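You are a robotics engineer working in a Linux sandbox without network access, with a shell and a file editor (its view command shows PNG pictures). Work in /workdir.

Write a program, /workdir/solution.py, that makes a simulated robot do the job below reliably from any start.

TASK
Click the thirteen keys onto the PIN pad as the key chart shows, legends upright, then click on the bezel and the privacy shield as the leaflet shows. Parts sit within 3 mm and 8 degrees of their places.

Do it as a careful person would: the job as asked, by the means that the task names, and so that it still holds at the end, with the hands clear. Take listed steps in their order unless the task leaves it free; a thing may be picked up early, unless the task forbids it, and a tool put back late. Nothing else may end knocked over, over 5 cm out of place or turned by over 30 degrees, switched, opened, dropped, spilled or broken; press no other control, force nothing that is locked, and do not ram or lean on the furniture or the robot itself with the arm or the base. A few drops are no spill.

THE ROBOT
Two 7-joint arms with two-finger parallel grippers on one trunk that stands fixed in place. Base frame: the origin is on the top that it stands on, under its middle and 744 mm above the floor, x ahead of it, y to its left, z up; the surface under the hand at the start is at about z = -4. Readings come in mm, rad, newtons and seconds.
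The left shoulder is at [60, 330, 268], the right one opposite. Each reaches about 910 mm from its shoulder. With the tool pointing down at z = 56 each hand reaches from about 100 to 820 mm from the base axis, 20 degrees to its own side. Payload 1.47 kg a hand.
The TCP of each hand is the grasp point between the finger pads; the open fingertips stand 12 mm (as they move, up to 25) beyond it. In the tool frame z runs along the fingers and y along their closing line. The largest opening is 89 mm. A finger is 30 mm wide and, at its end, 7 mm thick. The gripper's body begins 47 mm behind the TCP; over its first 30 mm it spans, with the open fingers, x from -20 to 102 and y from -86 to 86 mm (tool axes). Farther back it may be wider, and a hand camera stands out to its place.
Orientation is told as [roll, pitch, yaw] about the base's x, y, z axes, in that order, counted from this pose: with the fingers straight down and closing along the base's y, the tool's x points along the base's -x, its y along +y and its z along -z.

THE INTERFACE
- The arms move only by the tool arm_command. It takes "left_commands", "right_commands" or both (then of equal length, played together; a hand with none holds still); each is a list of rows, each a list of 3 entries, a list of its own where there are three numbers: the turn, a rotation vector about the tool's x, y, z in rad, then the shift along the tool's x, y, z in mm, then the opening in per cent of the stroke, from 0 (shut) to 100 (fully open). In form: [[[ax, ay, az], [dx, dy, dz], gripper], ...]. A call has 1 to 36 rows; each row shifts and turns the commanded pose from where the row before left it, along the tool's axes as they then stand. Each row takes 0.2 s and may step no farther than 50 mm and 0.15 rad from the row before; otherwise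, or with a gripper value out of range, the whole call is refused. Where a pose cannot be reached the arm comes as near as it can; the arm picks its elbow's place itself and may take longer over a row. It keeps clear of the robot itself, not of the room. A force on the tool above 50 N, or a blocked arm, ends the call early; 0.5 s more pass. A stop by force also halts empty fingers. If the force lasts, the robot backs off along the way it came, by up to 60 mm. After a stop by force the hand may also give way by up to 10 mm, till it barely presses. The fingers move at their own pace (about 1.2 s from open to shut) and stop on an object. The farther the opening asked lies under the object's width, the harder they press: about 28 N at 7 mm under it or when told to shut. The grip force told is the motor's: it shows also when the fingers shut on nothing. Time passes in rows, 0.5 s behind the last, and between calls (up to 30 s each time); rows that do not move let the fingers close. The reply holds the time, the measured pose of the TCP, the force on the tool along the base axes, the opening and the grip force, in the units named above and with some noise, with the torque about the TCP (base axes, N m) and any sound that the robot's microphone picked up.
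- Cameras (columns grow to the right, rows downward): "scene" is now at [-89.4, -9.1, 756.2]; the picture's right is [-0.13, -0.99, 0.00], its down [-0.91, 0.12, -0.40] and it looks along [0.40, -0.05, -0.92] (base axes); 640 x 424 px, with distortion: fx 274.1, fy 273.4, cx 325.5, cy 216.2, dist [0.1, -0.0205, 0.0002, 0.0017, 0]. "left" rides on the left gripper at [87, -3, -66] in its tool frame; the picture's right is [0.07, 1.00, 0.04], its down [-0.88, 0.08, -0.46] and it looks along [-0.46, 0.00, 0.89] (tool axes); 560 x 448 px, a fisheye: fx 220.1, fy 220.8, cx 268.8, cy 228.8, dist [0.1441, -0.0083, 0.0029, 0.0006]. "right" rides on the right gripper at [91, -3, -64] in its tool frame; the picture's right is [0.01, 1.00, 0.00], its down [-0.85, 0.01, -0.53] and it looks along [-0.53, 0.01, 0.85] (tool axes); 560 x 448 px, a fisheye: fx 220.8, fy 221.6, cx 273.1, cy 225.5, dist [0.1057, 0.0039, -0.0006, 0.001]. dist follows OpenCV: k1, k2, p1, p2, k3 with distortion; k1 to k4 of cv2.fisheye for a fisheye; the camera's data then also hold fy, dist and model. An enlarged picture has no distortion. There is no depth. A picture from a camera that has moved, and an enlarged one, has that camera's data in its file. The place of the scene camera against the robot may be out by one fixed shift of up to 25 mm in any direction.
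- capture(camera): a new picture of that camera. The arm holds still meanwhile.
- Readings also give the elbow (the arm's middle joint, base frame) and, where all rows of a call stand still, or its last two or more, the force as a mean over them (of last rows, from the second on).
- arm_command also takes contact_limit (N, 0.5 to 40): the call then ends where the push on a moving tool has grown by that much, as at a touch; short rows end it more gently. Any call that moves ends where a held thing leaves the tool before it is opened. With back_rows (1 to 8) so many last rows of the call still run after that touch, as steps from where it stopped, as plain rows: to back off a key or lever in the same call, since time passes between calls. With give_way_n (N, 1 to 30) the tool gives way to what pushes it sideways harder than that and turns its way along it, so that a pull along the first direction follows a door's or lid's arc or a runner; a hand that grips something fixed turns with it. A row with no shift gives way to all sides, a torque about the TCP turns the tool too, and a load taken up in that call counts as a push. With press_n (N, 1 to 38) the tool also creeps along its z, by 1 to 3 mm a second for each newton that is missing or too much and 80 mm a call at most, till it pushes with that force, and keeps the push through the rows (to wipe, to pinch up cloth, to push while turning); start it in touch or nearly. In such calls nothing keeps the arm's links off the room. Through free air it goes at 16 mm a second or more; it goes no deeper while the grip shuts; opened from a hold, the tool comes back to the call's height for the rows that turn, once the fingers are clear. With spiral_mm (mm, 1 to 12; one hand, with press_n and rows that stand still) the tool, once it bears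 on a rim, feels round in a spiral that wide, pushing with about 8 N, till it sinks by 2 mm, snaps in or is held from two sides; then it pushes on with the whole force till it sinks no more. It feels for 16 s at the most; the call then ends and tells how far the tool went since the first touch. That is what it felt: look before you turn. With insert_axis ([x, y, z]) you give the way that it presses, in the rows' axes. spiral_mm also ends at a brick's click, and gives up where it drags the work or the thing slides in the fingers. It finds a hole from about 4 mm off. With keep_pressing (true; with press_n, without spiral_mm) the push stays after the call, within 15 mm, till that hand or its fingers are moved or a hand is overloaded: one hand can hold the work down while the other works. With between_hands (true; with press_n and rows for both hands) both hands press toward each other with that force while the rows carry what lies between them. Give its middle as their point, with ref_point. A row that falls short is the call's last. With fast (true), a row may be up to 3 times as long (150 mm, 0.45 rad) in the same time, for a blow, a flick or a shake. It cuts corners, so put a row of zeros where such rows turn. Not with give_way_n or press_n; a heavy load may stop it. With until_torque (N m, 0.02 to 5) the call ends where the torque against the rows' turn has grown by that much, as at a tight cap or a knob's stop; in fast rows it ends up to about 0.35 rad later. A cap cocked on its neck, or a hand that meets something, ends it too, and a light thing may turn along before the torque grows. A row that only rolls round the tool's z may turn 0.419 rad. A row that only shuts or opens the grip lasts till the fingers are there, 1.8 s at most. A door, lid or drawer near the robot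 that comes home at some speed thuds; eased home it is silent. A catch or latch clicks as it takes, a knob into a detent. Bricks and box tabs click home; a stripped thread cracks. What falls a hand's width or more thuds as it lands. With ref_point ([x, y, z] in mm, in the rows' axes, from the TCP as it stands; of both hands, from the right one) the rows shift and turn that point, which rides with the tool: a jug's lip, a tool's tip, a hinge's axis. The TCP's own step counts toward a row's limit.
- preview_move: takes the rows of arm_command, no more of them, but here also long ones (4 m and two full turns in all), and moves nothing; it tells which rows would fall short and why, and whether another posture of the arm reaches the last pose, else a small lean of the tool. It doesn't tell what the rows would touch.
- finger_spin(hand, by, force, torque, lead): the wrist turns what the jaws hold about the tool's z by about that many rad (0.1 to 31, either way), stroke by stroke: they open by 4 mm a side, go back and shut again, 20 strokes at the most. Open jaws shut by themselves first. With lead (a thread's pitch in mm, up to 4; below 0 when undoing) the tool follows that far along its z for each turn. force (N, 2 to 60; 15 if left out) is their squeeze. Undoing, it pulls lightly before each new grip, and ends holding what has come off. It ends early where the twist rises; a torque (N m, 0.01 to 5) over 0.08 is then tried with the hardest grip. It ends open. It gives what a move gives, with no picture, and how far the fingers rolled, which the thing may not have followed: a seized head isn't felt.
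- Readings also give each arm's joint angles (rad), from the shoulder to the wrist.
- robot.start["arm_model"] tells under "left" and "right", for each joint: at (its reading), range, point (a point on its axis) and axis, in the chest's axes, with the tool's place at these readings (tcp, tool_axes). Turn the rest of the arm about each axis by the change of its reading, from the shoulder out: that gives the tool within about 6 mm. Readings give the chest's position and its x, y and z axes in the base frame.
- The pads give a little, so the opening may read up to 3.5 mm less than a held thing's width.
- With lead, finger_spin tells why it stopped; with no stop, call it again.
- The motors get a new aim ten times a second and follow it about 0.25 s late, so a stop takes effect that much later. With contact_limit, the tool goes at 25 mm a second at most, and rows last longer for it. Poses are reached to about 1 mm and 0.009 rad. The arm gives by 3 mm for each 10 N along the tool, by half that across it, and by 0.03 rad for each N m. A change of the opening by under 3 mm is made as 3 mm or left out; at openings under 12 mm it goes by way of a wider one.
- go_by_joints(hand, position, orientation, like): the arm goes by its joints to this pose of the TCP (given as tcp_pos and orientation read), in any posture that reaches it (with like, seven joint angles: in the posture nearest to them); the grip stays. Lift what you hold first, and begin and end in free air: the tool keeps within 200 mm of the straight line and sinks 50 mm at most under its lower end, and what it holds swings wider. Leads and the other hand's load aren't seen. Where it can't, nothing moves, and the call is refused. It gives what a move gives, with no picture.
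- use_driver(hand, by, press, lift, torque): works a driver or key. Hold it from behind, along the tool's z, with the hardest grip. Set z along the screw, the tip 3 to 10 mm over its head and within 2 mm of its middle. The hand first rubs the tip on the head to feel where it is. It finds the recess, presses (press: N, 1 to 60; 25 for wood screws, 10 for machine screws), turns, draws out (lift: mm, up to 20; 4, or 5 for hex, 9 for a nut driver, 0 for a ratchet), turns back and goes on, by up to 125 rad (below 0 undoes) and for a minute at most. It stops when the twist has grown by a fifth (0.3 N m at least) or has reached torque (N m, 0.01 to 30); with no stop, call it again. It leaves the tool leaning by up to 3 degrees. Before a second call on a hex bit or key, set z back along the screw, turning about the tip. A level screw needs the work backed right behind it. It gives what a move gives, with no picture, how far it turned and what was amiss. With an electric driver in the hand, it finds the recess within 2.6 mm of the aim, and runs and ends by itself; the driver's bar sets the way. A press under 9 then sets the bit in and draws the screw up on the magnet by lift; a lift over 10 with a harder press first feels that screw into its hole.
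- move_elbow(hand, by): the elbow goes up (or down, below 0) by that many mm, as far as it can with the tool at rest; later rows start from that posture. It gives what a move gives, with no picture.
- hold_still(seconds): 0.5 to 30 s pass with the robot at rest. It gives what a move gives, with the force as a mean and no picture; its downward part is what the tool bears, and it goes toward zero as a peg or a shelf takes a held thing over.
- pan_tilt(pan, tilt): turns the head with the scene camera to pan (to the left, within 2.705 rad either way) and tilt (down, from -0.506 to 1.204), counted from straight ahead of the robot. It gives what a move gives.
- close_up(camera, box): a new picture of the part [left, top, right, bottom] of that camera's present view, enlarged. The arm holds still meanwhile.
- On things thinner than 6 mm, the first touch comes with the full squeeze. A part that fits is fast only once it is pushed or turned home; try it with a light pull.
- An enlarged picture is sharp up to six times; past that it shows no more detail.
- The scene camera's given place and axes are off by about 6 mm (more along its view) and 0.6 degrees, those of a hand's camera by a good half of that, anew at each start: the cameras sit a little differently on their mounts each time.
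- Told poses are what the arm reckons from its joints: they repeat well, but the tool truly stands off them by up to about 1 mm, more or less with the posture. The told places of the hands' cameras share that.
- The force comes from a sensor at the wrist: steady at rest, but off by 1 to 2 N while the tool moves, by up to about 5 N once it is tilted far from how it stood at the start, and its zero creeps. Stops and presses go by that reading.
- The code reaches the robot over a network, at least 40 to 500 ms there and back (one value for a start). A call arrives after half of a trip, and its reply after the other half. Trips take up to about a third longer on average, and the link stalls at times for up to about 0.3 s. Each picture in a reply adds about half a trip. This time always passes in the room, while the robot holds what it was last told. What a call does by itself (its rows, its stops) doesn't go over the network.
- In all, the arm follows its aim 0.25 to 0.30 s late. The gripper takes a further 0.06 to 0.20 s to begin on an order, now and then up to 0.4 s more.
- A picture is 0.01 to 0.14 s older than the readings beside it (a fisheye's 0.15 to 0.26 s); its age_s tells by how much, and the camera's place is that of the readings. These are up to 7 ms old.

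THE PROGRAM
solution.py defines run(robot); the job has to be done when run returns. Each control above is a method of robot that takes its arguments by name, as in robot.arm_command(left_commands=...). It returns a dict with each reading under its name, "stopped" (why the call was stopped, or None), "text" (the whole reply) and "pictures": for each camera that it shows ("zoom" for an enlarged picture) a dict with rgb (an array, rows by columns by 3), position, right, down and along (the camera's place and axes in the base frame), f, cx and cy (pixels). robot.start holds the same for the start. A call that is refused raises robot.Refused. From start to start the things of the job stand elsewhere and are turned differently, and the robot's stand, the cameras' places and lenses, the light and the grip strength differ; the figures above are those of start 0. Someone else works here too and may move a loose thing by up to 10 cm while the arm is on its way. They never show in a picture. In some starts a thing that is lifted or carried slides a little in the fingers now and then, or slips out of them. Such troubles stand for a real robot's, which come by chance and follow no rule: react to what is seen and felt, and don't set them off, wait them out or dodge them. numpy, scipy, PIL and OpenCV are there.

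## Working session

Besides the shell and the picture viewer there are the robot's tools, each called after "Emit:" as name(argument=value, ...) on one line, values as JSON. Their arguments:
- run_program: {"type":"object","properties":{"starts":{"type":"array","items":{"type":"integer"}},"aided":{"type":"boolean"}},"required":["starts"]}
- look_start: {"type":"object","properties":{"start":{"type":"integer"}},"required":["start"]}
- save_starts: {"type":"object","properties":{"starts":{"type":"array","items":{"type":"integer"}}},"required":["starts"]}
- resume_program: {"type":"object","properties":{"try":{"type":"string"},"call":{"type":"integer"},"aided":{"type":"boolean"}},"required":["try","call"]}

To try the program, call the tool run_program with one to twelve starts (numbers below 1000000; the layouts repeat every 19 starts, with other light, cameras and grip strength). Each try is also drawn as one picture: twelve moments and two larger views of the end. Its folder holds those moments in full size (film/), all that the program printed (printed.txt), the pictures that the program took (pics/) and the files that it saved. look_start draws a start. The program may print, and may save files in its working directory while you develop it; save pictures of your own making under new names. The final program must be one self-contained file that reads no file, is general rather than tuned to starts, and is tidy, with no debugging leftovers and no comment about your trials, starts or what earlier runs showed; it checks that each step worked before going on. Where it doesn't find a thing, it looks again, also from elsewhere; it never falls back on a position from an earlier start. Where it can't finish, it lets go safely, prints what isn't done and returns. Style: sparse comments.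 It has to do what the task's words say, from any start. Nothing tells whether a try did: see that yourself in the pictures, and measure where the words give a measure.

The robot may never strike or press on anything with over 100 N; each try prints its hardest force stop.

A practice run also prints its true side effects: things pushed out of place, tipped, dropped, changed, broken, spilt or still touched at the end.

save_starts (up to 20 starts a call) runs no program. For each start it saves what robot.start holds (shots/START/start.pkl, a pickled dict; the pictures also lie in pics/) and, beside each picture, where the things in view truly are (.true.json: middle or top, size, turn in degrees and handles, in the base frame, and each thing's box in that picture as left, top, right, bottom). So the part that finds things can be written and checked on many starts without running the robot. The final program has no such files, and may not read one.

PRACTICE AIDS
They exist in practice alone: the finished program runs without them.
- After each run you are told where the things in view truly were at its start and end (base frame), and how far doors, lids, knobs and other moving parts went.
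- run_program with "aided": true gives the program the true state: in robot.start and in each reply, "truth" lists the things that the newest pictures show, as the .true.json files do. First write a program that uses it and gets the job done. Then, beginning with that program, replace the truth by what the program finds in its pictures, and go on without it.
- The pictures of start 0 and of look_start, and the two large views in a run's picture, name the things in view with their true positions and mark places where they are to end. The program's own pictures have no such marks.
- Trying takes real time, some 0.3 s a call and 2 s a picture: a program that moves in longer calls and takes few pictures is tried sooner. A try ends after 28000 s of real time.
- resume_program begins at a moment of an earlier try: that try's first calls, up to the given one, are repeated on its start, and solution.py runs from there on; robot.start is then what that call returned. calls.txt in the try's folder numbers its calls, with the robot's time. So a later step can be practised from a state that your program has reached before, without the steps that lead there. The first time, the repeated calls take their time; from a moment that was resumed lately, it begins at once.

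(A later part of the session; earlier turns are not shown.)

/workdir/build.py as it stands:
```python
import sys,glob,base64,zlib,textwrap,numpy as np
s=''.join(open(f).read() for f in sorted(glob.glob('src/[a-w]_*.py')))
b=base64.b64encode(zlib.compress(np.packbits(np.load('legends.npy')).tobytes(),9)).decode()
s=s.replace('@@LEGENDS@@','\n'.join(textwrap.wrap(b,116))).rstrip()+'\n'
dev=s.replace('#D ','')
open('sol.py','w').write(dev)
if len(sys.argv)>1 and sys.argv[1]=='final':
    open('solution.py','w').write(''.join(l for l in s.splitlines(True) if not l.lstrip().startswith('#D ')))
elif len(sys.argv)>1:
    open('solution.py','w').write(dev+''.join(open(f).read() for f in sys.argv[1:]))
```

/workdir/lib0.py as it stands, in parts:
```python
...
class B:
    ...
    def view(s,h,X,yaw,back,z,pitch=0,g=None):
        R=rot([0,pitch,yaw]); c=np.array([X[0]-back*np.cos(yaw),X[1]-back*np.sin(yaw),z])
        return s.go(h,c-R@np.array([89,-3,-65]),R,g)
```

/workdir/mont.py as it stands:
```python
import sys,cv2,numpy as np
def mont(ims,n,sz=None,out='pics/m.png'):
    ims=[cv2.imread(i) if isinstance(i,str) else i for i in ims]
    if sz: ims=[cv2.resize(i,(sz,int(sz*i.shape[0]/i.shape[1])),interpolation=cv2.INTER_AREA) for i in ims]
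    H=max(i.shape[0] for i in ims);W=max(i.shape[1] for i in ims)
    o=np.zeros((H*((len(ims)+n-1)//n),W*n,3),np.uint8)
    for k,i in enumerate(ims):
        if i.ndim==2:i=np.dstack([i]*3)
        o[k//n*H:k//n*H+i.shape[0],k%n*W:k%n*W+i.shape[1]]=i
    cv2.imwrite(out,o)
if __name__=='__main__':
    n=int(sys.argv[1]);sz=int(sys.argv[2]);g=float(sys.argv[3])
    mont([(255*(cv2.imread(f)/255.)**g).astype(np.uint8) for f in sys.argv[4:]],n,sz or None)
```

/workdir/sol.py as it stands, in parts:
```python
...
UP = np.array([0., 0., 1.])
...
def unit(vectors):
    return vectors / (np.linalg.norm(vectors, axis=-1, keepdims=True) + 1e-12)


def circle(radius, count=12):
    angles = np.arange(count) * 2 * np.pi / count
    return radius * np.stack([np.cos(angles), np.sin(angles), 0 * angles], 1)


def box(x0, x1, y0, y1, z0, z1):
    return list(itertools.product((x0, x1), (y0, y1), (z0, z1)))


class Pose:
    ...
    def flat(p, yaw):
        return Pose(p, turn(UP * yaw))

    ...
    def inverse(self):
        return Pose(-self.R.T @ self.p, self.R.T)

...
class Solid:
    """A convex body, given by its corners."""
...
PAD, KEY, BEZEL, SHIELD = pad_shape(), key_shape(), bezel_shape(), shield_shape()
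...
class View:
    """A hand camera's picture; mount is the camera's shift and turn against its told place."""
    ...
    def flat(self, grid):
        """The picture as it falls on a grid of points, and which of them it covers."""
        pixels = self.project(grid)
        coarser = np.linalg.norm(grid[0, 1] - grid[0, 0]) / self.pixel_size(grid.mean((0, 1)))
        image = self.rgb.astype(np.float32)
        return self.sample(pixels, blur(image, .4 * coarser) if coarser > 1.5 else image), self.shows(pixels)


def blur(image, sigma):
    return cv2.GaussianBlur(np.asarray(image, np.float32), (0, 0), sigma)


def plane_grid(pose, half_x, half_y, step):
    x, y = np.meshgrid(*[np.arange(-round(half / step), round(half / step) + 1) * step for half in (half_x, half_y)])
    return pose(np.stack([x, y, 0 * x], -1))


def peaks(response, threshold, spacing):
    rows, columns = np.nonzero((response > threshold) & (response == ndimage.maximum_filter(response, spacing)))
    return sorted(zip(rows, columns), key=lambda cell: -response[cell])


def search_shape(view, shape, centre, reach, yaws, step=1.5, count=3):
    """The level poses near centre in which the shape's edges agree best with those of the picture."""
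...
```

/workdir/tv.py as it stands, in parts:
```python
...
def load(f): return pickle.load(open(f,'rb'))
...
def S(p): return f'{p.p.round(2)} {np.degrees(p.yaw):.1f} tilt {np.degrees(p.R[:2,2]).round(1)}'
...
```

Emit:
run_program(starts=[0,1,2,3,4,5,6,7,8])

```text
start 0: the program ran to its end; ended at 39 s after 17 calls; force stops 0; side effects: none; picture: runs/006_start0/film.png
truly, at the start (base frame, mm): number one key middle [470.0, 181.0, 2.0], turned -147.0 degrees; number two key middle [368.0, -236.0, 2.0], turned 117.0 degrees; number three key middle [300.0, 130.0, 2.0], turned 169.0 degrees; number four key middle [382.0, -155.0, 2.0], turned -3.0 degrees; number five key middle [167.0, 273.0, 2.0], turned -23.0 degrees; number six key middle [189.0, 121.0, 2.0], turned 24.0 degrees; number seven key middle [143.0, 38.0, 2.0], turned 155.0 degrees; number eight key middle [210.0, -154.0, 2.0], turned 157.0 degrees; number nine key middle [296.0, -123.0, 2.0], turned -91.0 degrees; number zero key middle [261.0, 119.0, 2.0], turned 125.0 degrees; cancel key middle [289.0, 179.0, 2.0], turned 89.0 degrees; clear key middle [313.0, -330.0, 2.0], turned -87.0 degrees; enter key middle [177.0, -179.0, 2.0], turned -154.0 degrees; key bezel middle [111.0, -56.0, 4.0], turned 78.0 degrees; privacy shield middle [389.0, 170.0, 14.0], turned 76.0 degrees; key chart middle [613.0, 193.0, 129.0], turned -93.0 degrees
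truly, at the end (base frame, mm): number one key middle [470.0, 181.0, 2.0], turned -147.0 degrees; number two key middle [368.0, -236.0, 2.0], turned 117.0 degrees; number three key middle [300.0, 130.0, 2.0], turned 169.0 degrees; number four key middle [382.0, -155.0, 2.0], turned -3.0 degrees; number five key middle [167.0, 273.0, 2.0], turned -23.0 degrees; number six key middle [189.0, 121.0, 2.0], turned 24.0 degrees; number seven key middle [143.0, 38.0, 2.0], turned 155.0 degrees; number eight key middle [210.0, -154.0, 2.0], turned 157.0 degrees; number nine key middle [296.0, -123.0, 2.0], turned -91.0 degrees; number zero key middle [261.0, 119.0, 2.0], turned 125.0 degrees; cancel key middle [289.0, 179.0, 2.0], turned 89.0 degrees; clear key middle [313.0, -330.0, 2.0], turned -87.0 degrees; enter key middle [177.0, -179.0, 2.0], turned -154.0 degrees; key bezel middle [111.0, -56.0, 4.0], turned 78.0 degrees; privacy shield middle [389.0, 170.0, 14.0], turned 76.0 degrees; pin pad leaflet middle [590.0, -222.0, 129.0], turned -97.0 degrees
right [ 418.8 -196.5  339.7] [ 0.36 -0.32 -0.    2.04 -0.    1.42 -0.  ]
left [427.6 177.6 340.9] [ 0.35 -0.28  0.04  2.    0.01  1.41 -0.01]
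dict_keys(['stopped', 'text', 'every row is in reach', 'pictures'])
calls 18 real 26 cpu 0

start 1: the program ran to its end; ended at 41 s after 17 calls; force stops 0; side effects: none; picture: runs/006_start1/film.png
truly, at the start (base frame, mm): number one key middle [108.0, -71.0, 0.0], turned -1.0 degrees; number two key middle [106.0, -238.0, 0.0], turned -73.0 degrees; number three key middle [372.0, -175.0, 0.0], turned 130.0 degrees; number four key middle [468.0, 392.0, 0.0], turned 71.0 degrees; number five key middle [262.0, -122.0, 0.0], turned -96.0 degrees; number six key middle [377.0, 284.0, 0.0], turned -96.0 degrees; number seven key middle [431.0, -81.0, 0.0], turned -100.0 degrees; number eight key middle [297.0, 276.0, 0.0], turned -99.0 degrees; number nine key middle [483.0, 182.0, 0.0], turned 4.0 degrees; number zero key middle [248.0, 402.0, 0.0], turned -125.0 degrees; cancel key middle [426.0, -6.0, 0.0], turned 85.0 degrees; clear key middle [224.0, 209.0, 0.0], turned -44.0 degrees; enter key middle [498.0, -142.0, 0.0], turned 123.0 degrees; key bezel middle [198.0, 48.0, 2.0], turned 165.0 degrees; privacy shield middle [327.0, -59.0, 12.0], turned 173.0 degrees; key chart middle [600.0, 278.0, 127.0], turned -86.0 degrees
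truly, at the end (base frame, mm): number one key middle [108.0, -71.0, 0.0], turned -1.0 degrees; number two key middle [106.0, -238.0, 0.0], turned -73.0 degrees; number three key middle [372.0, -175.0, 0.0], turned 130.0 degrees; number four key middle [468.0, 392.0, 0.0], turned 71.0 degrees; number five key middle [262.0, -122.0, 0.0], turned -96.0 degrees; number six key middle [377.0, 284.0, 0.0], turned -96.0 degrees; number seven key middle [431.0, -81.0, 0.0], turned -100.0 degrees; number eight key middle [297.0, 276.0, 0.0], turned -99.0 degrees; number nine key middle [483.0, 182.0, 0.0], turned 4.0 degrees; number zero key middle [248.0, 402.0, 0.0], turned -125.0 degrees; cancel key middle [426.0, -6.0, 0.0], turned 85.0 degrees; clear key middle [224.0, 209.0, 0.0], turned -44.0 degrees; enter key middle [498.0, -142.0, 0.0], turned 123.0 degrees; key bezel middle [198.0, 48.0, 2.0], turned 165.0 degrees; privacy shield middle [327.0, -59.0, 12.0], turned 173.0 degrees; key chart middle [600.0, 278.0, 127.0], turned -86.0 degrees
right [389.2 -46.  340.4] [ 0.66 -0.15  0.05  1.88  0.01  1.41 -0.01]
left [433.9 329.1 339.2] [-0.01 -0.35  0.01  2.07  0.    1.42 -0.  ]
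dict_keys(['stopped', 'text', 'every row is in reach', 'pictures'])
calls 18 real 28 cpu 0

start 2: the program ran to its end; ended at 38 s after 16 calls; force stops 0; side effects: none; picture: runs/006_start2/film.png
truly, at the start (base frame, mm): number one key middle [456.0, 46.0, 0.0], turned -88.0 degrees; number two key middle [345.0, -158.0, 0.0], turned -53.0 degrees; number three key middle [242.0, 291.0, 0.0], turned 117.0 degrees; number four key middle [471.0, -247.0, 0.0], turned -61.0 degrees; number five key middle [369.0, -191.0, 0.0], turned 100.0 degrees; number six key middle [271.0, 164.0, 0.0], turned -80.0 degrees; number seven key middle [424.0, -131.0, 0.0], turned 158.0 degrees; number eight key middle [216.0, -108.0, 0.0], turned -19.0 degrees; number nine key middle [322.0, 89.0, 0.0], turned 140.0 degrees; number zero key middle [281.0, 208.0, 0.0], turned 74.0 degrees; cancel key middle [302.0, -102.0, 0.0], turned 29.0 degrees; clear key middle [239.0, -296.0, 0.0], turned 154.0 degrees; enter key middle [388.0, 95.0, 0.0], turned 128.0 degrees; key bezel middle [357.0, 254.0, 2.0], turned 171.0 degrees; privacy shield middle [368.0, -264.0, 12.0], turned 92.0 degrees; pin pad leaflet middle [637.0, -185.0, 127.0], turned -88.0 degrees
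truly, at the end (base frame, mm): number one key middle [456.0, 46.0, 0.0], turned -88.0 degrees; number two key middle [345.0, -158.0, 0.0], turned -53.0 degrees; number three key middle [242.0, 291.0, 0.0], turned 117.0 degrees; number four key middle [471.0, -247.0, 0.0], turned -61.0 degrees; number five key middle [369.0, -191.0, 0.0], turned 100.0 degrees; number six key middle [271.0, 164.0, 0.0], turned -80.0 degrees; number seven key middle [424.0, -131.0, 0.0], turned 158.0 degrees; number eight key middle [216.0, -108.0, 0.0], turned -19.0 degrees; number nine key middle [322.0, 89.0, 0.0], turned 140.0 degrees; number zero key middle [281.0, 208.0, 0.0], turned 74.0 degrees; cancel key middle [302.0, -102.0, 0.0], turned 29.0 degrees; clear key middle [239.0, -296.0, 0.0], turned 154.0 degrees; enter key middle [388.0, 95.0, 0.0], turned 128.0 degrees; key bezel middle [357.0, 254.0, 2.0], turned 171.0 degrees; privacy shield middle [368.0, -264.0, 12.0], turned 92.0 degrees; key chart middle [610.0, 178.0, 127.0], turned -90.0 degrees
right [ 370.8 -126.4  339.8] [ 0.53 -0.36  0.04  2.08  0.01  1.42 -0.02]
left [361.1 151.  337.3] [ 0.52 -0.43  0.01  2.14  0.    1.43 -0.  ]
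dict_keys(['stopped', 'text', 'every row is in reach', 'pictures'])
calls 17 real 28 cpu 0

start 3: the program ran to its end; ended at 36 s after 17 calls; force stops 0; side effects: none; picture: runs/006_start3/film.png
truly, at the start (base frame, mm): number one key middle [309.0, 109.0, -1.0], turned 82.0 degrees; number two key middle [343.0, -308.0, -1.0], turned -33.0 degrees; number three key middle [410.0, -105.0, -1.0], turned 15.0 degrees; number four key middle [313.0, -126.0, -1.0], turned 123.0 degrees; number five key middle [207.0, -30.0, -1.0], turned -17.0 degrees; number six key middle [184.0, 27.0, -1.0], turned -171.0 degrees; number seven key middle [206.0, 137.0, -1.0], turned -65.0 degrees; number eight key middle [206.0, -185.0, -1.0], turned 120.0 degrees; number nine key middle [262.0, 140.0, -1.0], turned 32.0 degrees; number zero key middle [405.0, 105.0, -1.0], turned -68.0 degrees; cancel key middle [254.0, -103.0, -1.0], turned -166.0 degrees; clear key middle [448.0, -18.0, -1.0], turned -153.0 degrees; enter key middle [347.0, 141.0, -1.0], turned -44.0 degrees; key bezel middle [238.0, 279.0, 1.0], turned 33.0 degrees; privacy shield middle [448.0, -200.0, 11.0], turned 36.0 degrees; key chart middle [560.0, 196.0, 126.0], turned -72.0 degrees
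truly, at the end (base frame, mm): number one key middle [309.0, 109.0, -1.0], turned 82.0 degrees; number two key middle [343.0, -308.0, -1.0], turned -33.0 degrees; number three key middle [410.0, -105.0, -1.0], turned 15.0 degrees; number four key middle [313.0, -126.0, -1.0], turned 123.0 degrees; number five key middle [207.0, -30.0, -1.0], turned -17.0 degrees; number six key middle [184.0, 27.0, -1.0], turned -171.0 degrees; number seven key middle [206.0, 137.0, -1.0], turned -65.0 degrees; number eight key middle [206.0, -185.0, -1.0], turned 120.0 degrees; number nine key middle [262.0, 140.0, -1.0], turned 32.0 degrees; number zero key middle [405.0, 105.0, -1.0], turned -68.0 degrees; cancel key middle [254.0, -103.0, -1.0], turned -166.0 degrees; clear key middle [448.0, -18.0, -1.0], turned -153.0 degrees; enter key middle [347.0, 141.0, -1.0], turned -44.0 degrees; key bezel middle [238.0, 279.0, 1.0], turned 33.0 degrees; privacy shield middle [448.0, -200.0, 11.0], turned 36.0 degrees; key chart middle [560.0, 196.0, 126.0], turned -72.0 degrees
right [379.5 -97.3 340.2] [ 0.62 -0.28  0.01  2.01  0.    1.42 -0.  ]
left [403.8 223.4 339.8] [ 0.26 -0.4   0.04  2.11  0.01  1.43 -0.01]
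dict_keys(['stopped', 'text', 'every row is in reach', 'pictures'])
calls 18 real 34 cpu 0

start 4: the program ran to its end; ended at 39 s after 17 calls; force stops 0; side effects: none; picture: runs/006_start4/film.png
truly, at the start (base frame, mm): number one key middle [310.0, 67.0, 1.0], turned -91.0 degrees; number two key middle [257.0, -339.0, 1.0], turned 79.0 degrees; number three key middle [451.0, -115.0, 1.0], turned 74.0 degrees; number four key middle [115.0, -99.0, 1.0], turned -8.0 degrees; number five key middle [340.0, -151.0, 1.0], turned -180.0 degrees; number six key middle [273.0, 162.0, 1.0], turned 18.0 degrees; number seven key middle [223.0, -138.0, 1.0], turned -97.0 degrees; number eight key middle [106.0, 95.0, 1.0], turned -91.0 degrees; number nine key middle [440.0, -35.0, 1.0], turned -30.0 degrees; cancel key middle [180.0, -152.0, 1.0], turned 21.0 degrees; clear key middle [280.0, 127.0, 1.0], turned -18.0 degrees; enter key middle [212.0, 61.0, 1.0], turned -99.0 degrees; key bezel middle [119.0, 211.0, 4.0], turned -65.0 degrees; privacy shield middle [389.0, -443.0, 14.0], turned -168.0 degrees; carton of lens covers middle [682.0, -459.0, 133.0], turned -91.0 degrees; carton of light guides middle [682.0, -455.0, 78.0], turned -86.0 degrees
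truly, at the end (base frame, mm): number one key middle [310.0, 67.0, 1.0], turned -91.0 degrees; number two key middle [257.0, -339.0, 1.0], turned 79.0 degrees; number three key middle [451.0, -115.0, 1.0], turned 74.0 degrees; number four key middle [115.0, -99.0, 1.0], turned -8.0 degrees; number five key middle [340.0, -151.0, 1.0], turned -180.0 degrees; number six key middle [273.0, 162.0, 1.0], turned 18.0 degrees; number seven key middle [223.0, -138.0, 1.0], turned -97.0 degrees; number eight key middle [106.0, 95.0, 1.0], turned -91.0 degrees; number nine key middle [440.0, -35.0, 1.0], turned -30.0 degrees; number zero key middle [137.0, -201.0, 1.0], turned 135.0 degrees; cancel key middle [180.0, -152.0, 1.0], turned 21.0 degrees; clear key middle [280.0, 127.0, 1.0], turned -18.0 degrees; enter key middle [212.0, 61.0, 1.0], turned -99.0 degrees; key bezel middle [119.0, 211.0, 4.0], turned -65.0 degrees; privacy shield middle [389.0, -443.0, 14.0], turned -168.0 degrees; carton of lens covers middle [682.0, -459.0, 133.0], turned -91.0 degrees
right [ 511.1 -348.2  339.6] [-0.03 -0.09 -0.01  1.82 -0.    1.41  0.  ]
left [460.8  53.6 339.3] [ 0.41  0.03  0.19  1.68 -0.    1.43  0.  ]
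dict_keys(['stopped', 'text', 'every row is in reach', 'pictures'])
calls 18 real 33 cpu 0

start 5: the program ran to its end; ended at 37 s after 17 calls; force stops 0; side effects: none; picture: runs/006_start5/film.png
truly, at the start (base frame, mm): number one key middle [132.0, 169.0, 2.0], turned -110.0 degrees; number two key middle [199.0, -258.0, 2.0], turned 46.0 degrees; number three key middle [422.0, -202.0, 2.0], turned 83.0 degrees; number four key middle [373.0, 8.0, 2.0], turned 105.0 degrees; number five key middle [216.0, -216.0, 2.0], turned 68.0 degrees; number six key middle [350.0, -268.0, 2.0], turned 111.0 degrees; number seven key middle [244.0, -392.0, 2.0], turned 117.0 degrees; number eight key middle [323.0, 81.0, 2.0], turned -161.0 degrees; number nine key middle [269.0, 123.0, 2.0], turned 151.0 degrees; number zero key middle [219.0, -80.0, 2.0], turned 140.0 degrees; cancel key middle [468.0, -134.0, 2.0], turned -40.0 degrees; clear key middle [445.0, 174.0, 2.0], turned -84.0 degrees; enter key middle [470.0, -199.0, 2.0], turned -42.0 degrees; key bezel middle [171.0, 58.0, 4.0], turned 165.0 degrees; privacy shield middle [391.0, -341.0, 14.0], turned -61.0 degrees; carton of lens covers middle [595.0, -624.0, 134.0], turned -104.0 degrees
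truly, at the end (base frame, mm): number one key middle [132.0, 169.0, 2.0], turned -110.0 degrees; number two key middle [199.0, -258.0, 2.0], turned 46.0 degrees; number three key middle [422.0, -202.0, 2.0], turned 83.0 degrees; number four key middle [373.0, 8.0, 2.0], turned 105.0 degrees; number five key middle [216.0, -216.0, 2.0], turned 68.0 degrees; number six key middle [350.0, -268.0, 2.0], turned 111.0 degrees; number seven key middle [244.0, -392.0, 2.0], turned 117.0 degrees; number eight key middle [323.0, 81.0, 2.0], turned -161.0 degrees; number nine key middle [269.0, 123.0, 2.0], turned 151.0 degrees; number zero key middle [219.0, -80.0, 2.0], turned 140.0 degrees; cancel key middle [468.0, -134.0, 2.0], turned -40.0 degrees; clear key middle [445.0, 174.0, 2.0], turned -84.0 degrees; enter key middle [470.0, -199.0, 2.0], turned -42.0 degrees; key bezel middle [171.0, 58.0, 4.0], turned 165.0 degrees; privacy shield middle [391.0, -341.0, 14.0], turned -61.0 degrees; carton of lens covers middle [595.0, -624.0, 134.0], turned -104.0 degrees
right [ 456.5 -449.3  339.7] [-0.25 -0.22 -0.04  1.95 -0.01  1.41  0.  ]
left [389.6  41.8 339.6] [ 0.6  -0.14  0.1   1.87  0.02  1.41 -0.01]
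dict_keys(['stopped', 'text', 'every row is in reach', 'pictures'])
calls 18 real 26 cpu 0

start 6: the program ran to its end; ended at 36 s after 16 calls; force stops 0; side effects: none; picture: runs/006_start6/film.png
truly, at the start (base frame, mm): number one key middle [48.0, 182.0, 0.0], turned -54.0 degrees; number two key middle [362.0, 439.0, 0.0], turned -15.0 degrees; number three key middle [213.0, 10.0, 0.0], turned -69.0 degrees; number four key middle [303.0, -275.0, 0.0], turned 137.0 degrees; number five key middle [185.0, 214.0, 0.0], turned -135.0 degrees; number six key middle [284.0, 441.0, 0.0], turned 172.0 degrees; number seven key middle [384.0, -14.0, 0.0], turned 111.0 degrees; number eight key middle [198.0, 61.0, 0.0], turned 136.0 degrees; number nine key middle [296.0, 276.0, 0.0], turned 23.0 degrees; number zero key middle [471.0, 218.0, 0.0], turned -134.0 degrees; cancel key middle [285.0, 52.0, 0.0], turned -80.0 degrees; clear key middle [234.0, 296.0, 0.0], turned 89.0 degrees; enter key middle [122.0, 35.0, 0.0], turned 136.0 degrees; key bezel middle [413.0, 284.0, 3.0], turned -97.0 degrees; privacy shield middle [393.0, -153.0, 13.0], turned -47.0 degrees; key chart middle [600.0, 294.0, 127.0], turned -90.0 degrees
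truly, at the end (base frame, mm): number one key middle [48.0, 182.0, 0.0], turned -54.0 degrees; number two key middle [362.0, 439.0, 0.0], turned -15.0 degrees; number three key middle [213.0, 10.0, 0.0], turned -69.0 degrees; number four key middle [303.0, -275.0, 0.0], turned 137.0 degrees; number five key middle [185.0, 214.0, 0.0], turned -135.0 degrees; number six key middle [284.0, 441.0, 0.0], turned 172.0 degrees; number seven key middle [384.0, -14.0, 0.0], turned 111.0 degrees; number eight key middle [198.0, 61.0, 0.0], turned 136.0 degrees; number nine key middle [296.0, 276.0, 0.0], turned 23.0 degrees; number zero key middle [471.0, 218.0, 0.0], turned -134.0 degrees; cancel key middle [285.0, 52.0, 0.0], turned -80.0 degrees; clear key middle [234.0, 296.0, 0.0], turned 89.0 degrees; enter key middle [122.0, 35.0, 0.0], turned 136.0 degrees; key bezel middle [413.0, 284.0, 3.0], turned -97.0 degrees; privacy shield middle [393.0, -153.0, 13.0], turned -47.0 degrees; key chart middle [600.0, 294.0, 127.0], turned -90.0 degrees
right [ 374.6 -115.6  341.7] [ 0.57 -0.33  0.02  2.05  0.01  1.43 -0.01]
left [441.3 300.5 340.1] [ 0.06 -0.33  0.01  2.05  0.    1.42 -0.  ]
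dict_keys(['stopped', 'text', 'every row is in reach', 'pictures'])
calls 17 real 31 cpu 0

start 7: the program ran to its end; ended at 40 s after 17 calls; force stops 0; side effects: none; picture: runs/006_start7/film.png
truly, at the start (base frame, mm): number one key middle [93.0, 5.0, -2.0], turned -105.0 degrees; number two key middle [314.0, -299.0, -2.0], turned -37.0 degrees; number three key middle [141.0, 284.0, -2.0], turned 30.0 degrees; number four key middle [464.0, -286.0, -2.0], turned -13.0 degrees; number five key middle [451.0, -118.0, -2.0], turned 82.0 degrees; number six key middle [409.0, -321.0, -2.0], turned -35.0 degrees; number seven key middle [123.0, 217.0, -2.0], turned 176.0 degrees; number eight key middle [160.0, 168.0, -2.0], turned 120.0 degrees; number nine key middle [420.0, 72.0, -2.0], turned 35.0 degrees; number zero key middle [228.0, 286.0, -2.0], turned 89.0 degrees; cancel key middle [185.0, -95.0, -2.0], turned -38.0 degrees; clear key middle [373.0, -197.0, -2.0], turned -92.0 degrees; enter key middle [235.0, -190.0, -2.0], turned 32.0 degrees; key bezel middle [261.0, 164.0, 1.0], turned -144.0 degrees; privacy shield middle [284.0, -394.0, 11.0], turned -36.0 degrees; key chart middle [549.0, 240.0, 125.0], turned -65.0 degrees
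truly, at the end (base frame, mm): number one key middle [93.0, 5.0, -2.0], turned -105.0 degrees; number two key middle [314.0, -299.0, -2.0], turned -37.0 degrees; number three key middle [141.0, 284.0, -2.0], turned 30.0 degrees; number four key middle [464.0, -286.0, -2.0], turned -13.0 degrees; number five key middle [451.0, -118.0, -2.0], turned 82.0 degrees; number six key middle [409.0, -321.0, -2.0], turned -35.0 degrees; number seven key middle [123.0, 217.0, -2.0], turned 176.0 degrees; number eight key middle [160.0, 168.0, -2.0], turned 120.0 degrees; number nine key middle [420.0, 72.0, -2.0], turned 35.0 degrees; number zero key middle [228.0, 286.0, -2.0], turned 89.0 degrees; cancel key middle [185.0, -95.0, -2.0], turned -38.0 degrees; clear key middle [373.0, -197.0, -2.0], turned -92.0 degrees; enter key middle [235.0, -190.0, -2.0], turned 32.0 degrees; key bezel middle [261.0, 164.0, 1.0], turned -144.0 degrees; privacy shield middle [284.0, -394.0, 11.0], turned -36.0 degrees; key chart middle [549.0, 240.0, 125.0], turned -65.0 degrees
right [ 360.7 -152.4  338.4] [ 0.51 -0.44  0.02  2.15  0.    1.43 -0.01]
left [429.1 176.  339.6] [ 0.34 -0.26  0.04  2.    0.01  1.41 -0.01]
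dict_keys(['stopped', 'text', 'every row is in reach', 'pictures'])
calls 18 real 34 cpu 0

start 8: the program ran to its end; ended at 35 s after 16 calls; force stops 0; side effects: none; picture: runs/006_start8/film.png
truly, at the start (base frame, mm): number one key middle [212.0, 266.0, 2.0], turned 91.0 degrees; number two key middle [247.0, -321.0, 2.0], turned 163.0 degrees; number three key middle [202.0, -1.0, 2.0], turned -143.0 degrees; number four key middle [211.0, 355.0, 2.0], turned -144.0 degrees; number five key middle [205.0, 70.0, 2.0], turned -60.0 degrees; number six key middle [384.0, 145.0, 2.0], turned -62.0 degrees; number seven key middle [287.0, -401.0, 2.0], turned 157.0 degrees; number eight key middle [148.0, 199.0, 2.0], turned -105.0 degrees; number nine key middle [442.0, -13.0, 2.0], turned -138.0 degrees; number zero key middle [223.0, -98.0, 2.0], turned -29.0 degrees; cancel key middle [147.0, 20.0, 2.0], turned -138.0 degrees; clear key middle [220.0, -218.0, 2.0], turned -151.0 degrees; enter key middle [241.0, 138.0, 2.0], turned -91.0 degrees; key bezel middle [338.0, -143.0, 4.0], turned -88.0 degrees; privacy shield middle [374.0, -296.0, 14.0], turned 14.0 degrees; pin pad leaflet middle [563.0, -213.0, 129.0], turned -93.0 degrees
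truly, at the end (base frame, mm): number one key middle [212.0, 266.0, 2.0], turned 91.0 degrees; number two key middle [247.0, -321.0, 2.0], turned 163.0 degrees; number three key middle [202.0, -1.0, 2.0], turned -143.0 degrees; number four key middle [211.0, 355.0, 2.0], turned -144.0 degrees; number five key middle [205.0, 70.0, 2.0], turned -60.0 degrees; number six key middle [384.0, 145.0, 2.0], turned -62.0 degrees; number seven key middle [287.0, -401.0, 2.0], turned 157.0 degrees; number eight key middle [148.0, 199.0, 2.0], turned -105.0 degrees; number nine key middle [442.0, -13.0, 2.0], turned -138.0 degrees; number zero key middle [223.0, -98.0, 2.0], turned -29.0 degrees; cancel key middle [147.0, 20.0, 2.0], turned -138.0 degrees; clear key middle [220.0, -218.0, 2.0], turned -151.0 degrees; enter key middle [241.0, 138.0, 2.0], turned -91.0 degrees; key bezel middle [338.0, -143.0, 4.0], turned -88.0 degrees; privacy shield middle [374.0, -296.0, 14.0], turned 14.0 degrees; pin pad leaflet middle [563.0, -213.0, 129.0], turned -93.0 degrees
right [ 375.4 -112.3  340.7] [ 0.56 -0.32  0.04  2.04  0.01  1.42 -0.02]
left [339.8 196.  338.7] [ 0.41 -0.57  0.02  2.24  0.01  1.47 -0.01]
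dict_keys(['stopped', 'text', 'every row is in reach', 'pictures'])
calls 17 real 24 cpu 0
```

```bash
cd /workdir; ls runs/006_start4/pics; head -5 runs/006_start4/calls.txt; cat > src/c_room.py <<'E'
# ---------------------------------------------------------------- the room

def tint(rgb):
    level = np.log(rgb + 12.)
    return level - level.mean(-1, keepdims=True)


def mat_tint(views):
    """The tint of the bench's mat, which fills most of the space before the robot."""
    grid = plane_grid(Pose((260, 0, 0)), 150, 350, 8)
    tints = np.vstack([tint(image[shown]) for image, shown in (view.flat(grid) for view in views)])
    strength = np.linalg.norm(tints, axis=1)
    return np.median(tints[strength > np.median(strength)], 0)


def is_mat(image, colour):
    tints = tint(image)
    share = tints @ colour / (colour @ colour)
    return (share > .5) & (unit(tints) @ unit(colour) > .85)


E
cat >> tv.py <<'E'
import glob,os
def getlog(d):
    L=load(d+'/log.pkl');fs=sorted(f for f in glob.glob(d+'/pics/*.png') if not os.path.basename(f).startswith('000_'))
    fs.sort(key=lambda f:int(os.path.basename(f).split('_')[0]));it=iter(fs)
    for k,(n,a,r) in enumerate(L):
        for c,p in (r.get('pictures') or {}).items():
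            p['file']=f'{d}/pics/000_{c}.png' if k==0 else next(it,None)
            if p['file']: p['rgb']=cv2.imread(p['file'])[...,::-1].copy()
    return L
E
python3 build.py; cat > t4.py <<'E'
from tv import *
ims=[];raw=[]
for i in range(9):
    L=getlog(f'runs/006_start{i}');grid=plane_grid(Pose.flat((350,0,-5),-np.pi/2),900,500,4)[::-1];n=0
    for h in('left','right'):
        V=[View(r['pictures'][h],np.zeros(6)) for _,_,r in L if h in r['pictures']];c=mat_tint(V);print(i,h,c.round(2))
        for v in V:
            im,sh=v.flat(grid);n=n+(is_mat(im,c)&sh)
            if i==4: raw.append(v.rgb[...,::-1])
    ims.append(np.array([0,120,200,255],np.uint8)[np.minimum(n,3)])
mont(ims,3,600);mont(raw,4,450,out='pics/r.png')
E
python3 t4.py
```

```text
000_left.json
000_left.png
000_right.json
000_right.png
000_scene.json
000_scene.png
005_right.json
005_right.png
008_right.json
008_right.png
010_right.json
010_right.png
016_left.json
016_left.png
019_left.json
019_left.png
021_left.json
021_left.png
1 1.4 s arm_command
2 5.4 s go_by_joints
3 8.8 s arm_command
4 9.1 s capture
5 15.1 s arm_command
0 left [-0.59  0.23  0.37]
0 right [-0.72  0.27  0.46]
1 left [-0.69  0.51  0.18]
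1 right [-0.86  0.61  0.25]
2 left [-0.76  0.4   0.36]
2 right [-1.1   0.55  0.56]
3 left [-0.7   0.29  0.41]
3 right [-0.78  0.28  0.51]
4 left [-0.56  0.32  0.25]
4 right [-0.55  0.23  0.32]
5 left [-1.02  0.43  0.59]
5 right [-0.9   0.37  0.53]
6 left [-0.5   0.23  0.27]
6 right [-0.56  0.29  0.27]
7 left [-0.79  0.34  0.45]
7 right [-0.86  0.31  0.55]
8 left [-0.55  0.33  0.22]
8 right [-0.67  0.37  0.29]
```

View /workdir/pics/m.png

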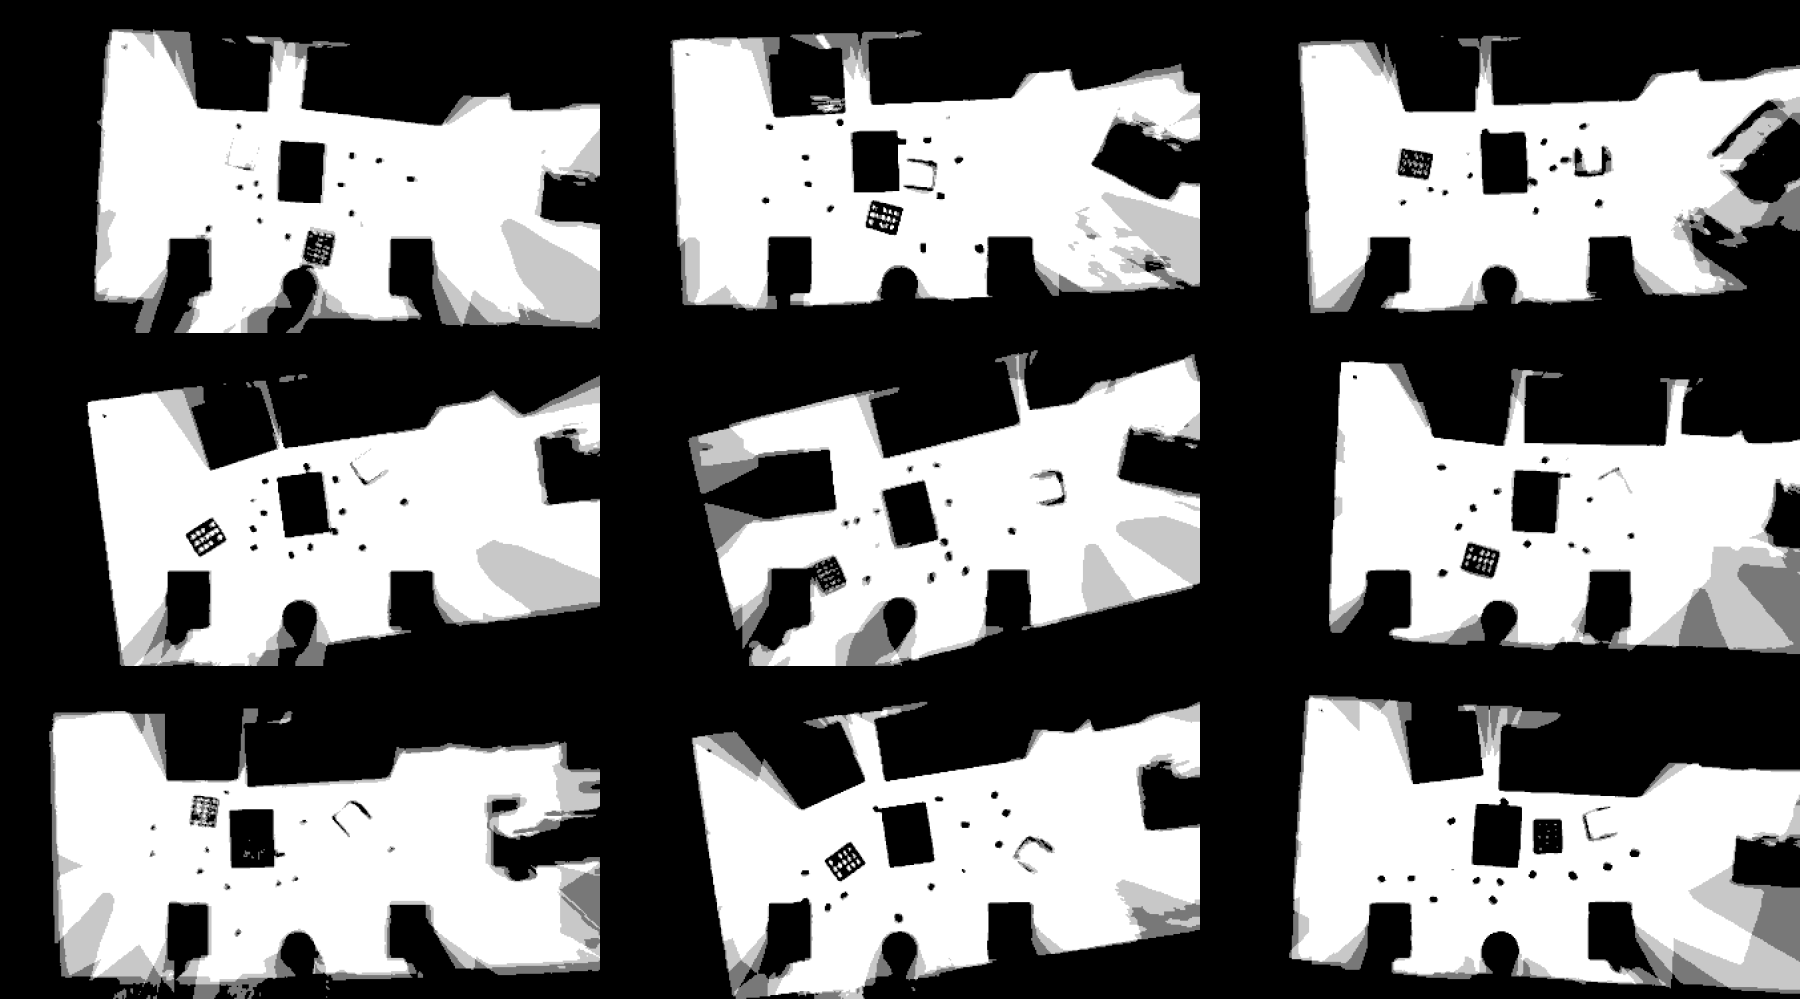

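View /workdir/pics/r.png

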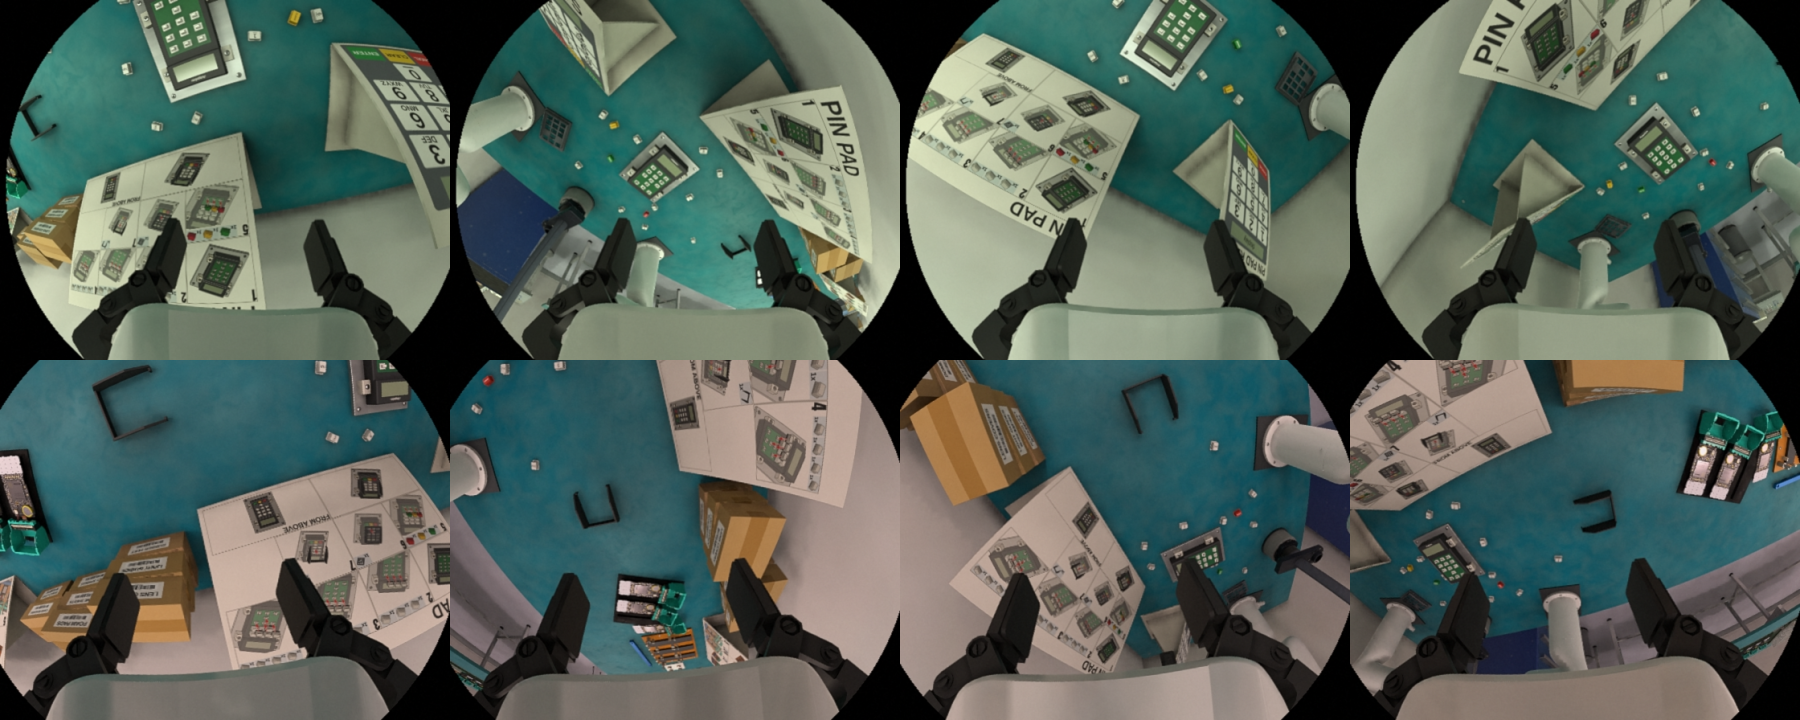

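```bash
cd /workdir && cat > src/c_room.py <<'E'
# ---------------------------------------------------------------- the room

def tint(rgb):
    level = np.log(rgb + 12.)
    return level - level.mean(-1, keepdims=True)


def mat_tint(views):
    """The tint of the bench's mat, which fills most of the space before the robot."""
    grid = plane_grid(Pose((260, 0, 0)), 150, 350, 8)
    tints = np.vstack([tint(image[shown]) for image, shown in (view.flat(grid) for view in views)])
    strength = np.linalg.norm(tints, axis=1)
    return np.median(tints[strength > np.median(strength)], 0)


def is_mat(image, colour):
    tints = tint(image)
    return (tints @ colour > .5 * colour @ colour) & (unit(tints) @ unit(colour) > .85)


def oddness(view, colour, grid):
    """How unlike the mat around it each grid point looks, 0 to 1; 2 where the view tells nothing."""
    image, shown = view.flat(grid)
    mat = (is_mat(image, colour) & shown)[..., None] * np.ones(3)
    sigma = 18 / np.linalg.norm(grid[0, 1] - grid[0, 0])
    level = np.log(image + 12)
    difference = level - blur(level * mat, sigma) / (blur(mat, sigma) + 1e-9)
    difference -= .5 * difference.mean(-1, keepdims=True)
    steep = unit(view.eye - grid)[..., 2] > .6
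    return np.where(shown & steep, np.minimum(np.linalg.norm(difference, axis=-1) / .5, 1), 2)


def leaning_board(width):
    return Solid([(x, s * width / 2, z) for s in (-1, 1) for x, z in ((0, 0), (132, 268), (145, 268), (193, 0))])


PAD_BULK = [Solid(box(-66, 66, -72, 110, -30, -14)), Solid(box(-44, 44, -60, 98, -30, 0)),
            Solid(box(-44, 44, 53, 98, 0, 12))]


class Room:
    """The fixed surroundings, read from where the pictures show the bench's mat."""
    STEP = 2.5

    def __init__(self, sights, table):
        self.table = table
        self.grid = plane_grid(Pose((380, 0, table)), 450, 850, self.STEP)
        self.votes = sum(is_mat(image, colour) & shown
                         for view, colour in sights for image, shown in [view.flat(self.grid)])
        self.solids, self.walls = [], []
        self.clutter_distance = self.open = None

    def cells(self, points):
        columns, rows = np.round((points[:, :2] - self.grid[0, 0, :2]) / self.STEP).astype(int).T
        return rows.clip(0, self.grid.shape[0] - 1), columns.clip(0, self.grid.shape[1] - 1)

    def depth(self, mask):
        return self.STEP * cv2.distanceTransform(mask.astype(np.uint8), cv2.DIST_L2, 5)

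    def covered(self, solid, pose, margin):
        points = pose.inverse()(self.grid.reshape(-1, 3) + UP)
        return solid.distance(points).reshape(self.votes.shape) < margin

    def pad_sites(self):
        """Places where something as wide as the pad's fixture hides the mat, the most central first."""
        depth = blur(self.depth(cv2.medianBlur((self.votes < 2).astype(np.uint8), 15)), 4)
        sites = [self.grid[cell] for cell in peaks(depth, 35, 31)]
        return sorted(sites, key=lambda site: np.linalg.norm(site - self.grid.mean((0, 1))))

    def find_board(self, width, taken):
        mat = np.where(taken, 0, np.minimum(self.votes, 2) - 1).astype(np.float32)
        fits = []
        for yaw in np.radians(np.arange(-44, 45)):
            x, y, _ = np.moveaxis(plane_grid(Pose.flat((0, 0, 0), -yaw), 280, 280, self.STEP), -1, 0)
            inside = width / 2 - abs(y)
            zones = [(1, (x < 0) & (x > -12) & (inside > 0)), (-1, (x >= 0) & (x < 12) & (inside > 0)),
                     (.5, (x > 0) & (x < 30) & (inside <= 0) & (inside > -10)),
                     (-.5, (x > 0) & (x < 30) & (inside > 0) & (inside < 10)), (-2, (x > 0) & (x < 180) & (inside > 0))]
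            score = cv2.filter2D(mat, -1, sum(weight * zone / zone.sum() for weight, zone in zones) / 5)
            _, best, _, (u, v) = cv2.minMaxLoc(score)
            fits.append((best, Pose.flat(self.grid[v, u], yaw)))
        return max(fits, key=lambda fit: fit[0])

    def find_wall(self, side):
        """The line where the mat ends to one side, as outward normal and distance."""
        labels, _ = ndimage.label(self.depth(self.votes > 0) > 6)
        points = self.grid[(labels == np.bincount(labels[labels > 0]).argmax()) & (self.grid[..., 0] > 50)]
        lines = []
        for yaw in np.radians(np.arange(-25, 25.1, .5)):
            normal = side * np.array([-np.sin(yaw), np.cos(yaw), 0])
            reach = points @ normal
            end = np.quantile(reach, .998)
            lines.append(((reach > end - 15).sum(), normal, end + 6))
        return max(lines, key=lambda line: line[0])[1:]

    def furnish(self, pad):
        """Models the pad, the two leaning boards and the side walls; any other large thing counts as tall."""
        self.solids = [(solid, pad) for solid in PAD_BULK]
        known = self.covered(PAD_BULK[0], pad, 15)
        for width in (420, 210):
            score, pose = self.find_board(width, known & (self.votes < 2))
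            #D print('board', width, round(score, 2), pose.p.round(), np.degrees(pose.yaw).round())
            if score > .8:
                self.solids.append((leaning_board(width + 8), pose @ Pose((-4, 0, 0))))
                known |= self.covered(*self.solids[-1], 10)
        self.walls = [self.find_wall(side) for side in (1, -1)]
        hidden = self.depth(self.depth((self.votes == 0) & ~known) < 15) < 15
        labels, _ = ndimage.label(hidden & (self.grid[..., 0] > 150))
        self.clutter_distance = self.depth((labels == 0) | (np.bincount(labels.ravel())[labels] < (120 / self.STEP) ** 2))
        self.open = self.distance(self.grid.reshape(-1, 3) + UP).reshape(known.shape) > 3

    def distance(self, points):
        clutter = np.hypot(self.clutter_distance[self.cells(points)], (points[:, 2] - self.table - 270).clip(0))
        return np.min([clutter] + [end - points @ normal for normal, end in self.walls]
                      + [solid.distance(pose.inverse()(points)) for solid, pose in self.solids], 0)

    def spots(self, sights):
        """Places where something small, and places where something large, may lie on the mat."""
        odd = np.min([oddness(view, colour, self.grid + 5 * UP) for view, colour in sights], 0)
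        x, y = self.grid[..., 0], abs(self.grid[..., 1])
        under_robot = (x < 5) | ((x < 138) & (abs(y - 330) < 66)) | (np.hypot(x, y) < 56)
        odd[(odd > 1) | ~self.open | under_robot | (y > 620)] = 0
        #D self.odd = odd
        small = blur(odd, 4 / self.STEP) - .8 * blur(odd, 14 / self.STEP)
        large = blur(odd ** 2, 28 / self.STEP)
        return [self.grid[cell] for cell in peaks(small, .17, 9)], [self.grid[cell] for cell in peaks(large, .03, 25)]


E
python3 build.py; cat > t4.py <<'E'
from tv import *
ims=[]
for i in range(9):
    L=getlog(f'runs/006_start{i}');sights=[];t=time.time()
    for h in('left','right'):
        V=[View(r['pictures'][h],np.zeros(6)) for _,_,r in L if h in r['pictures']];c=mat_tint(V);sights+=[(v,c) for v in V]
    R=Room(sights,-5);ps=R.pad_sites();c=ps[0]+30*UP
    f=[search_shape(v,PAD,c,50,np.radians(range(0,360,5)))[0] for v,_ in sights];pad=max(f,key=lambda a:a[0])[1]
    print(i,len(ps),c,[round(a,2) for a,_ in f],S(pad));R.furnish(pad);sm,lg=R.spots(sights)
    print('   ',[(n.round(2),round(e)) for n,e in R.walls],len(sm),len(lg),round(time.time()-t))
    im=np.dstack([R.odd*255]*3).astype(np.uint8);im[~R.open]=(90,40,0);im[R.clutter_distance==0]=(0,0,90)
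    for P,col,r in((sm,(0,255,0),7),(lg,(0,200,255),20)):
        for a,b in zip(*R.cells(np.array(P))): cv2.circle(im,(int(b),int(a)),r,col,1)
    ims.append(im.transpose(1,0,2)[::-1,::-1])
mont(ims,3,640)
E
python3 t4.py
```

```text
0 14 [337.5  -2.5  25. ] [0.79, 0.73, 0.79, 0.73, 0.72, 0.64, 0.65, 0.7] [313.5  -1.   25. ] -95.0 tilt [0. 0.]
board 420 0.87 [ 498. -215.   -5.] -7.0
board 210 0.91 [520. 205.  -5.] -3.0
    [(array([0.04, 1.  , 0.  ]), 618), (array([ 0.01, -1.  , -0.  ]), 856)] 108 19 4
1 13 [355.   72.5  25. ] [0.7, 0.63, 0.23, 0.63, 0.79, 0.81, 0.72, 0.76] [347.5  74.   25. ] -90.0 tilt [0. 0.]
board 420 0.87 [ 548. -125.   -5.] 3.0
board 210 0.8 [505. 270.  -5.] 3.0
    [(array([-0.04,  1.  ,  0.  ]), 660), (array([ 0.01, -1.  , -0.  ]), 857)] 163 29 4
2 15 [367.5 -12.5  25. ] [0.7, 0.64, 0.72, 0.69, 0.69, 0.73, 0.68, 0.68] [337.5 -17.   25. ] -90.0 tilt [0. 0.]
board 420 0.85 [ 542. -190.   -5.] 2.0
board 210 0.91 [518. 178.  -5.] -0.0
    [(array([-0.05,  1.  ,  0.  ]), 569), (array([-0.05, -1.  , -0.  ]), 824)] 124 25 4
3 12 [335. -10.  25.] [0.69, 0.62, 0.37, 0.65, 0.73, 0.74, 0.71, 0.69] [315.5 -16.   25. ] -80.0 tilt [0. 0.]
board 420 0.85 [ 535. -160.   -5.] 8.0
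board 210 0.91 [470. 168.  -5.] 18.0
    [(array([-0.13,  0.99,  0.  ]), 552), (array([-0.01, -1.  , -0.  ]), 851)] 141 26 4
4 16 [287.5 -35.   25. ] [0.58, 0.65, 0.67, 0.64, 0.21, 0.03, 0.48, 0.6] [296.5 -29.   25. ] -75.0 tilt [0. 0.]
board 420 0.92 [ 528. -158.   -5.] 14.0
board 210 0.83 [308. 295.  -5.] 8.0
    [(array([-0.25,  0.97,  0.  ]), 486), (array([-0.01, -1.  , -0.  ]), 851)] 101 24 4
5 13 [ 350.  -107.5   25. ] [0.71, 0.63, 0.73, 0.7, 0.45, 0.12, 0.52, 0.59] [ 327.5 -110.5   25. ] -90.0 tilt [0. 0.]
board 420 0.93 [ 518. -285.   -5.] -1.0
board 210 0.88 [525.  95.  -5.] -7.0
    [(array([0.04, 1.  , 0.  ]), 514), (array([-0.02, -1.  , -0.  ]), 848)] 217 26 4
6 15 [337.5 145.   25. ] [0.73, 0.71, 0.72, 0.62, 0.68, 0.68, 0.63, 0.71] [313.5 142.   25. ] -90.0 tilt [0. 0.]
board 420 0.85 [502. -52.  -5.] 4.0
board 210 0.86 [508. 295.  -5.] 1.0
    [(array([-0.01,  1.  ,  0.  ]), 742), (array([-0.02, -1.  , -0.  ]), 848)] 74 13 4
7 12 [337.5 -25.   25. ] [0.71, 0.58, 0.6, 0.64, 0.7, 0.75, 0.68, 0.7] [327. -28.  25.] -80.0 tilt [0. 0.]
board 420 0.87 [ 538. -162.   -5.] 9.0
board 210 0.9 [460. 202.  -5.] 24.0
    [(array([-0.15,  0.99,  0.  ]), 525), (array([-0.01, -1.  , -0.  ]), 851)] 152 22 4
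8 16 [332.5  10.   25. ] [0.7, 0.63, 0.71, 0.68, 0.72, 0.74, 0.65, 0.67] [322.  10.  25.] -95.0 tilt [0. 0.]
board 420 0.85 [ 468. -208.   -5.] -3.0
board 210 0.93 [510. 155.  -5.] 7.0
    [(array([0.05, 1.  , 0.  ]), 627), (array([-0.02, -1.  , -0.  ]), 848)] 135 24 4
```

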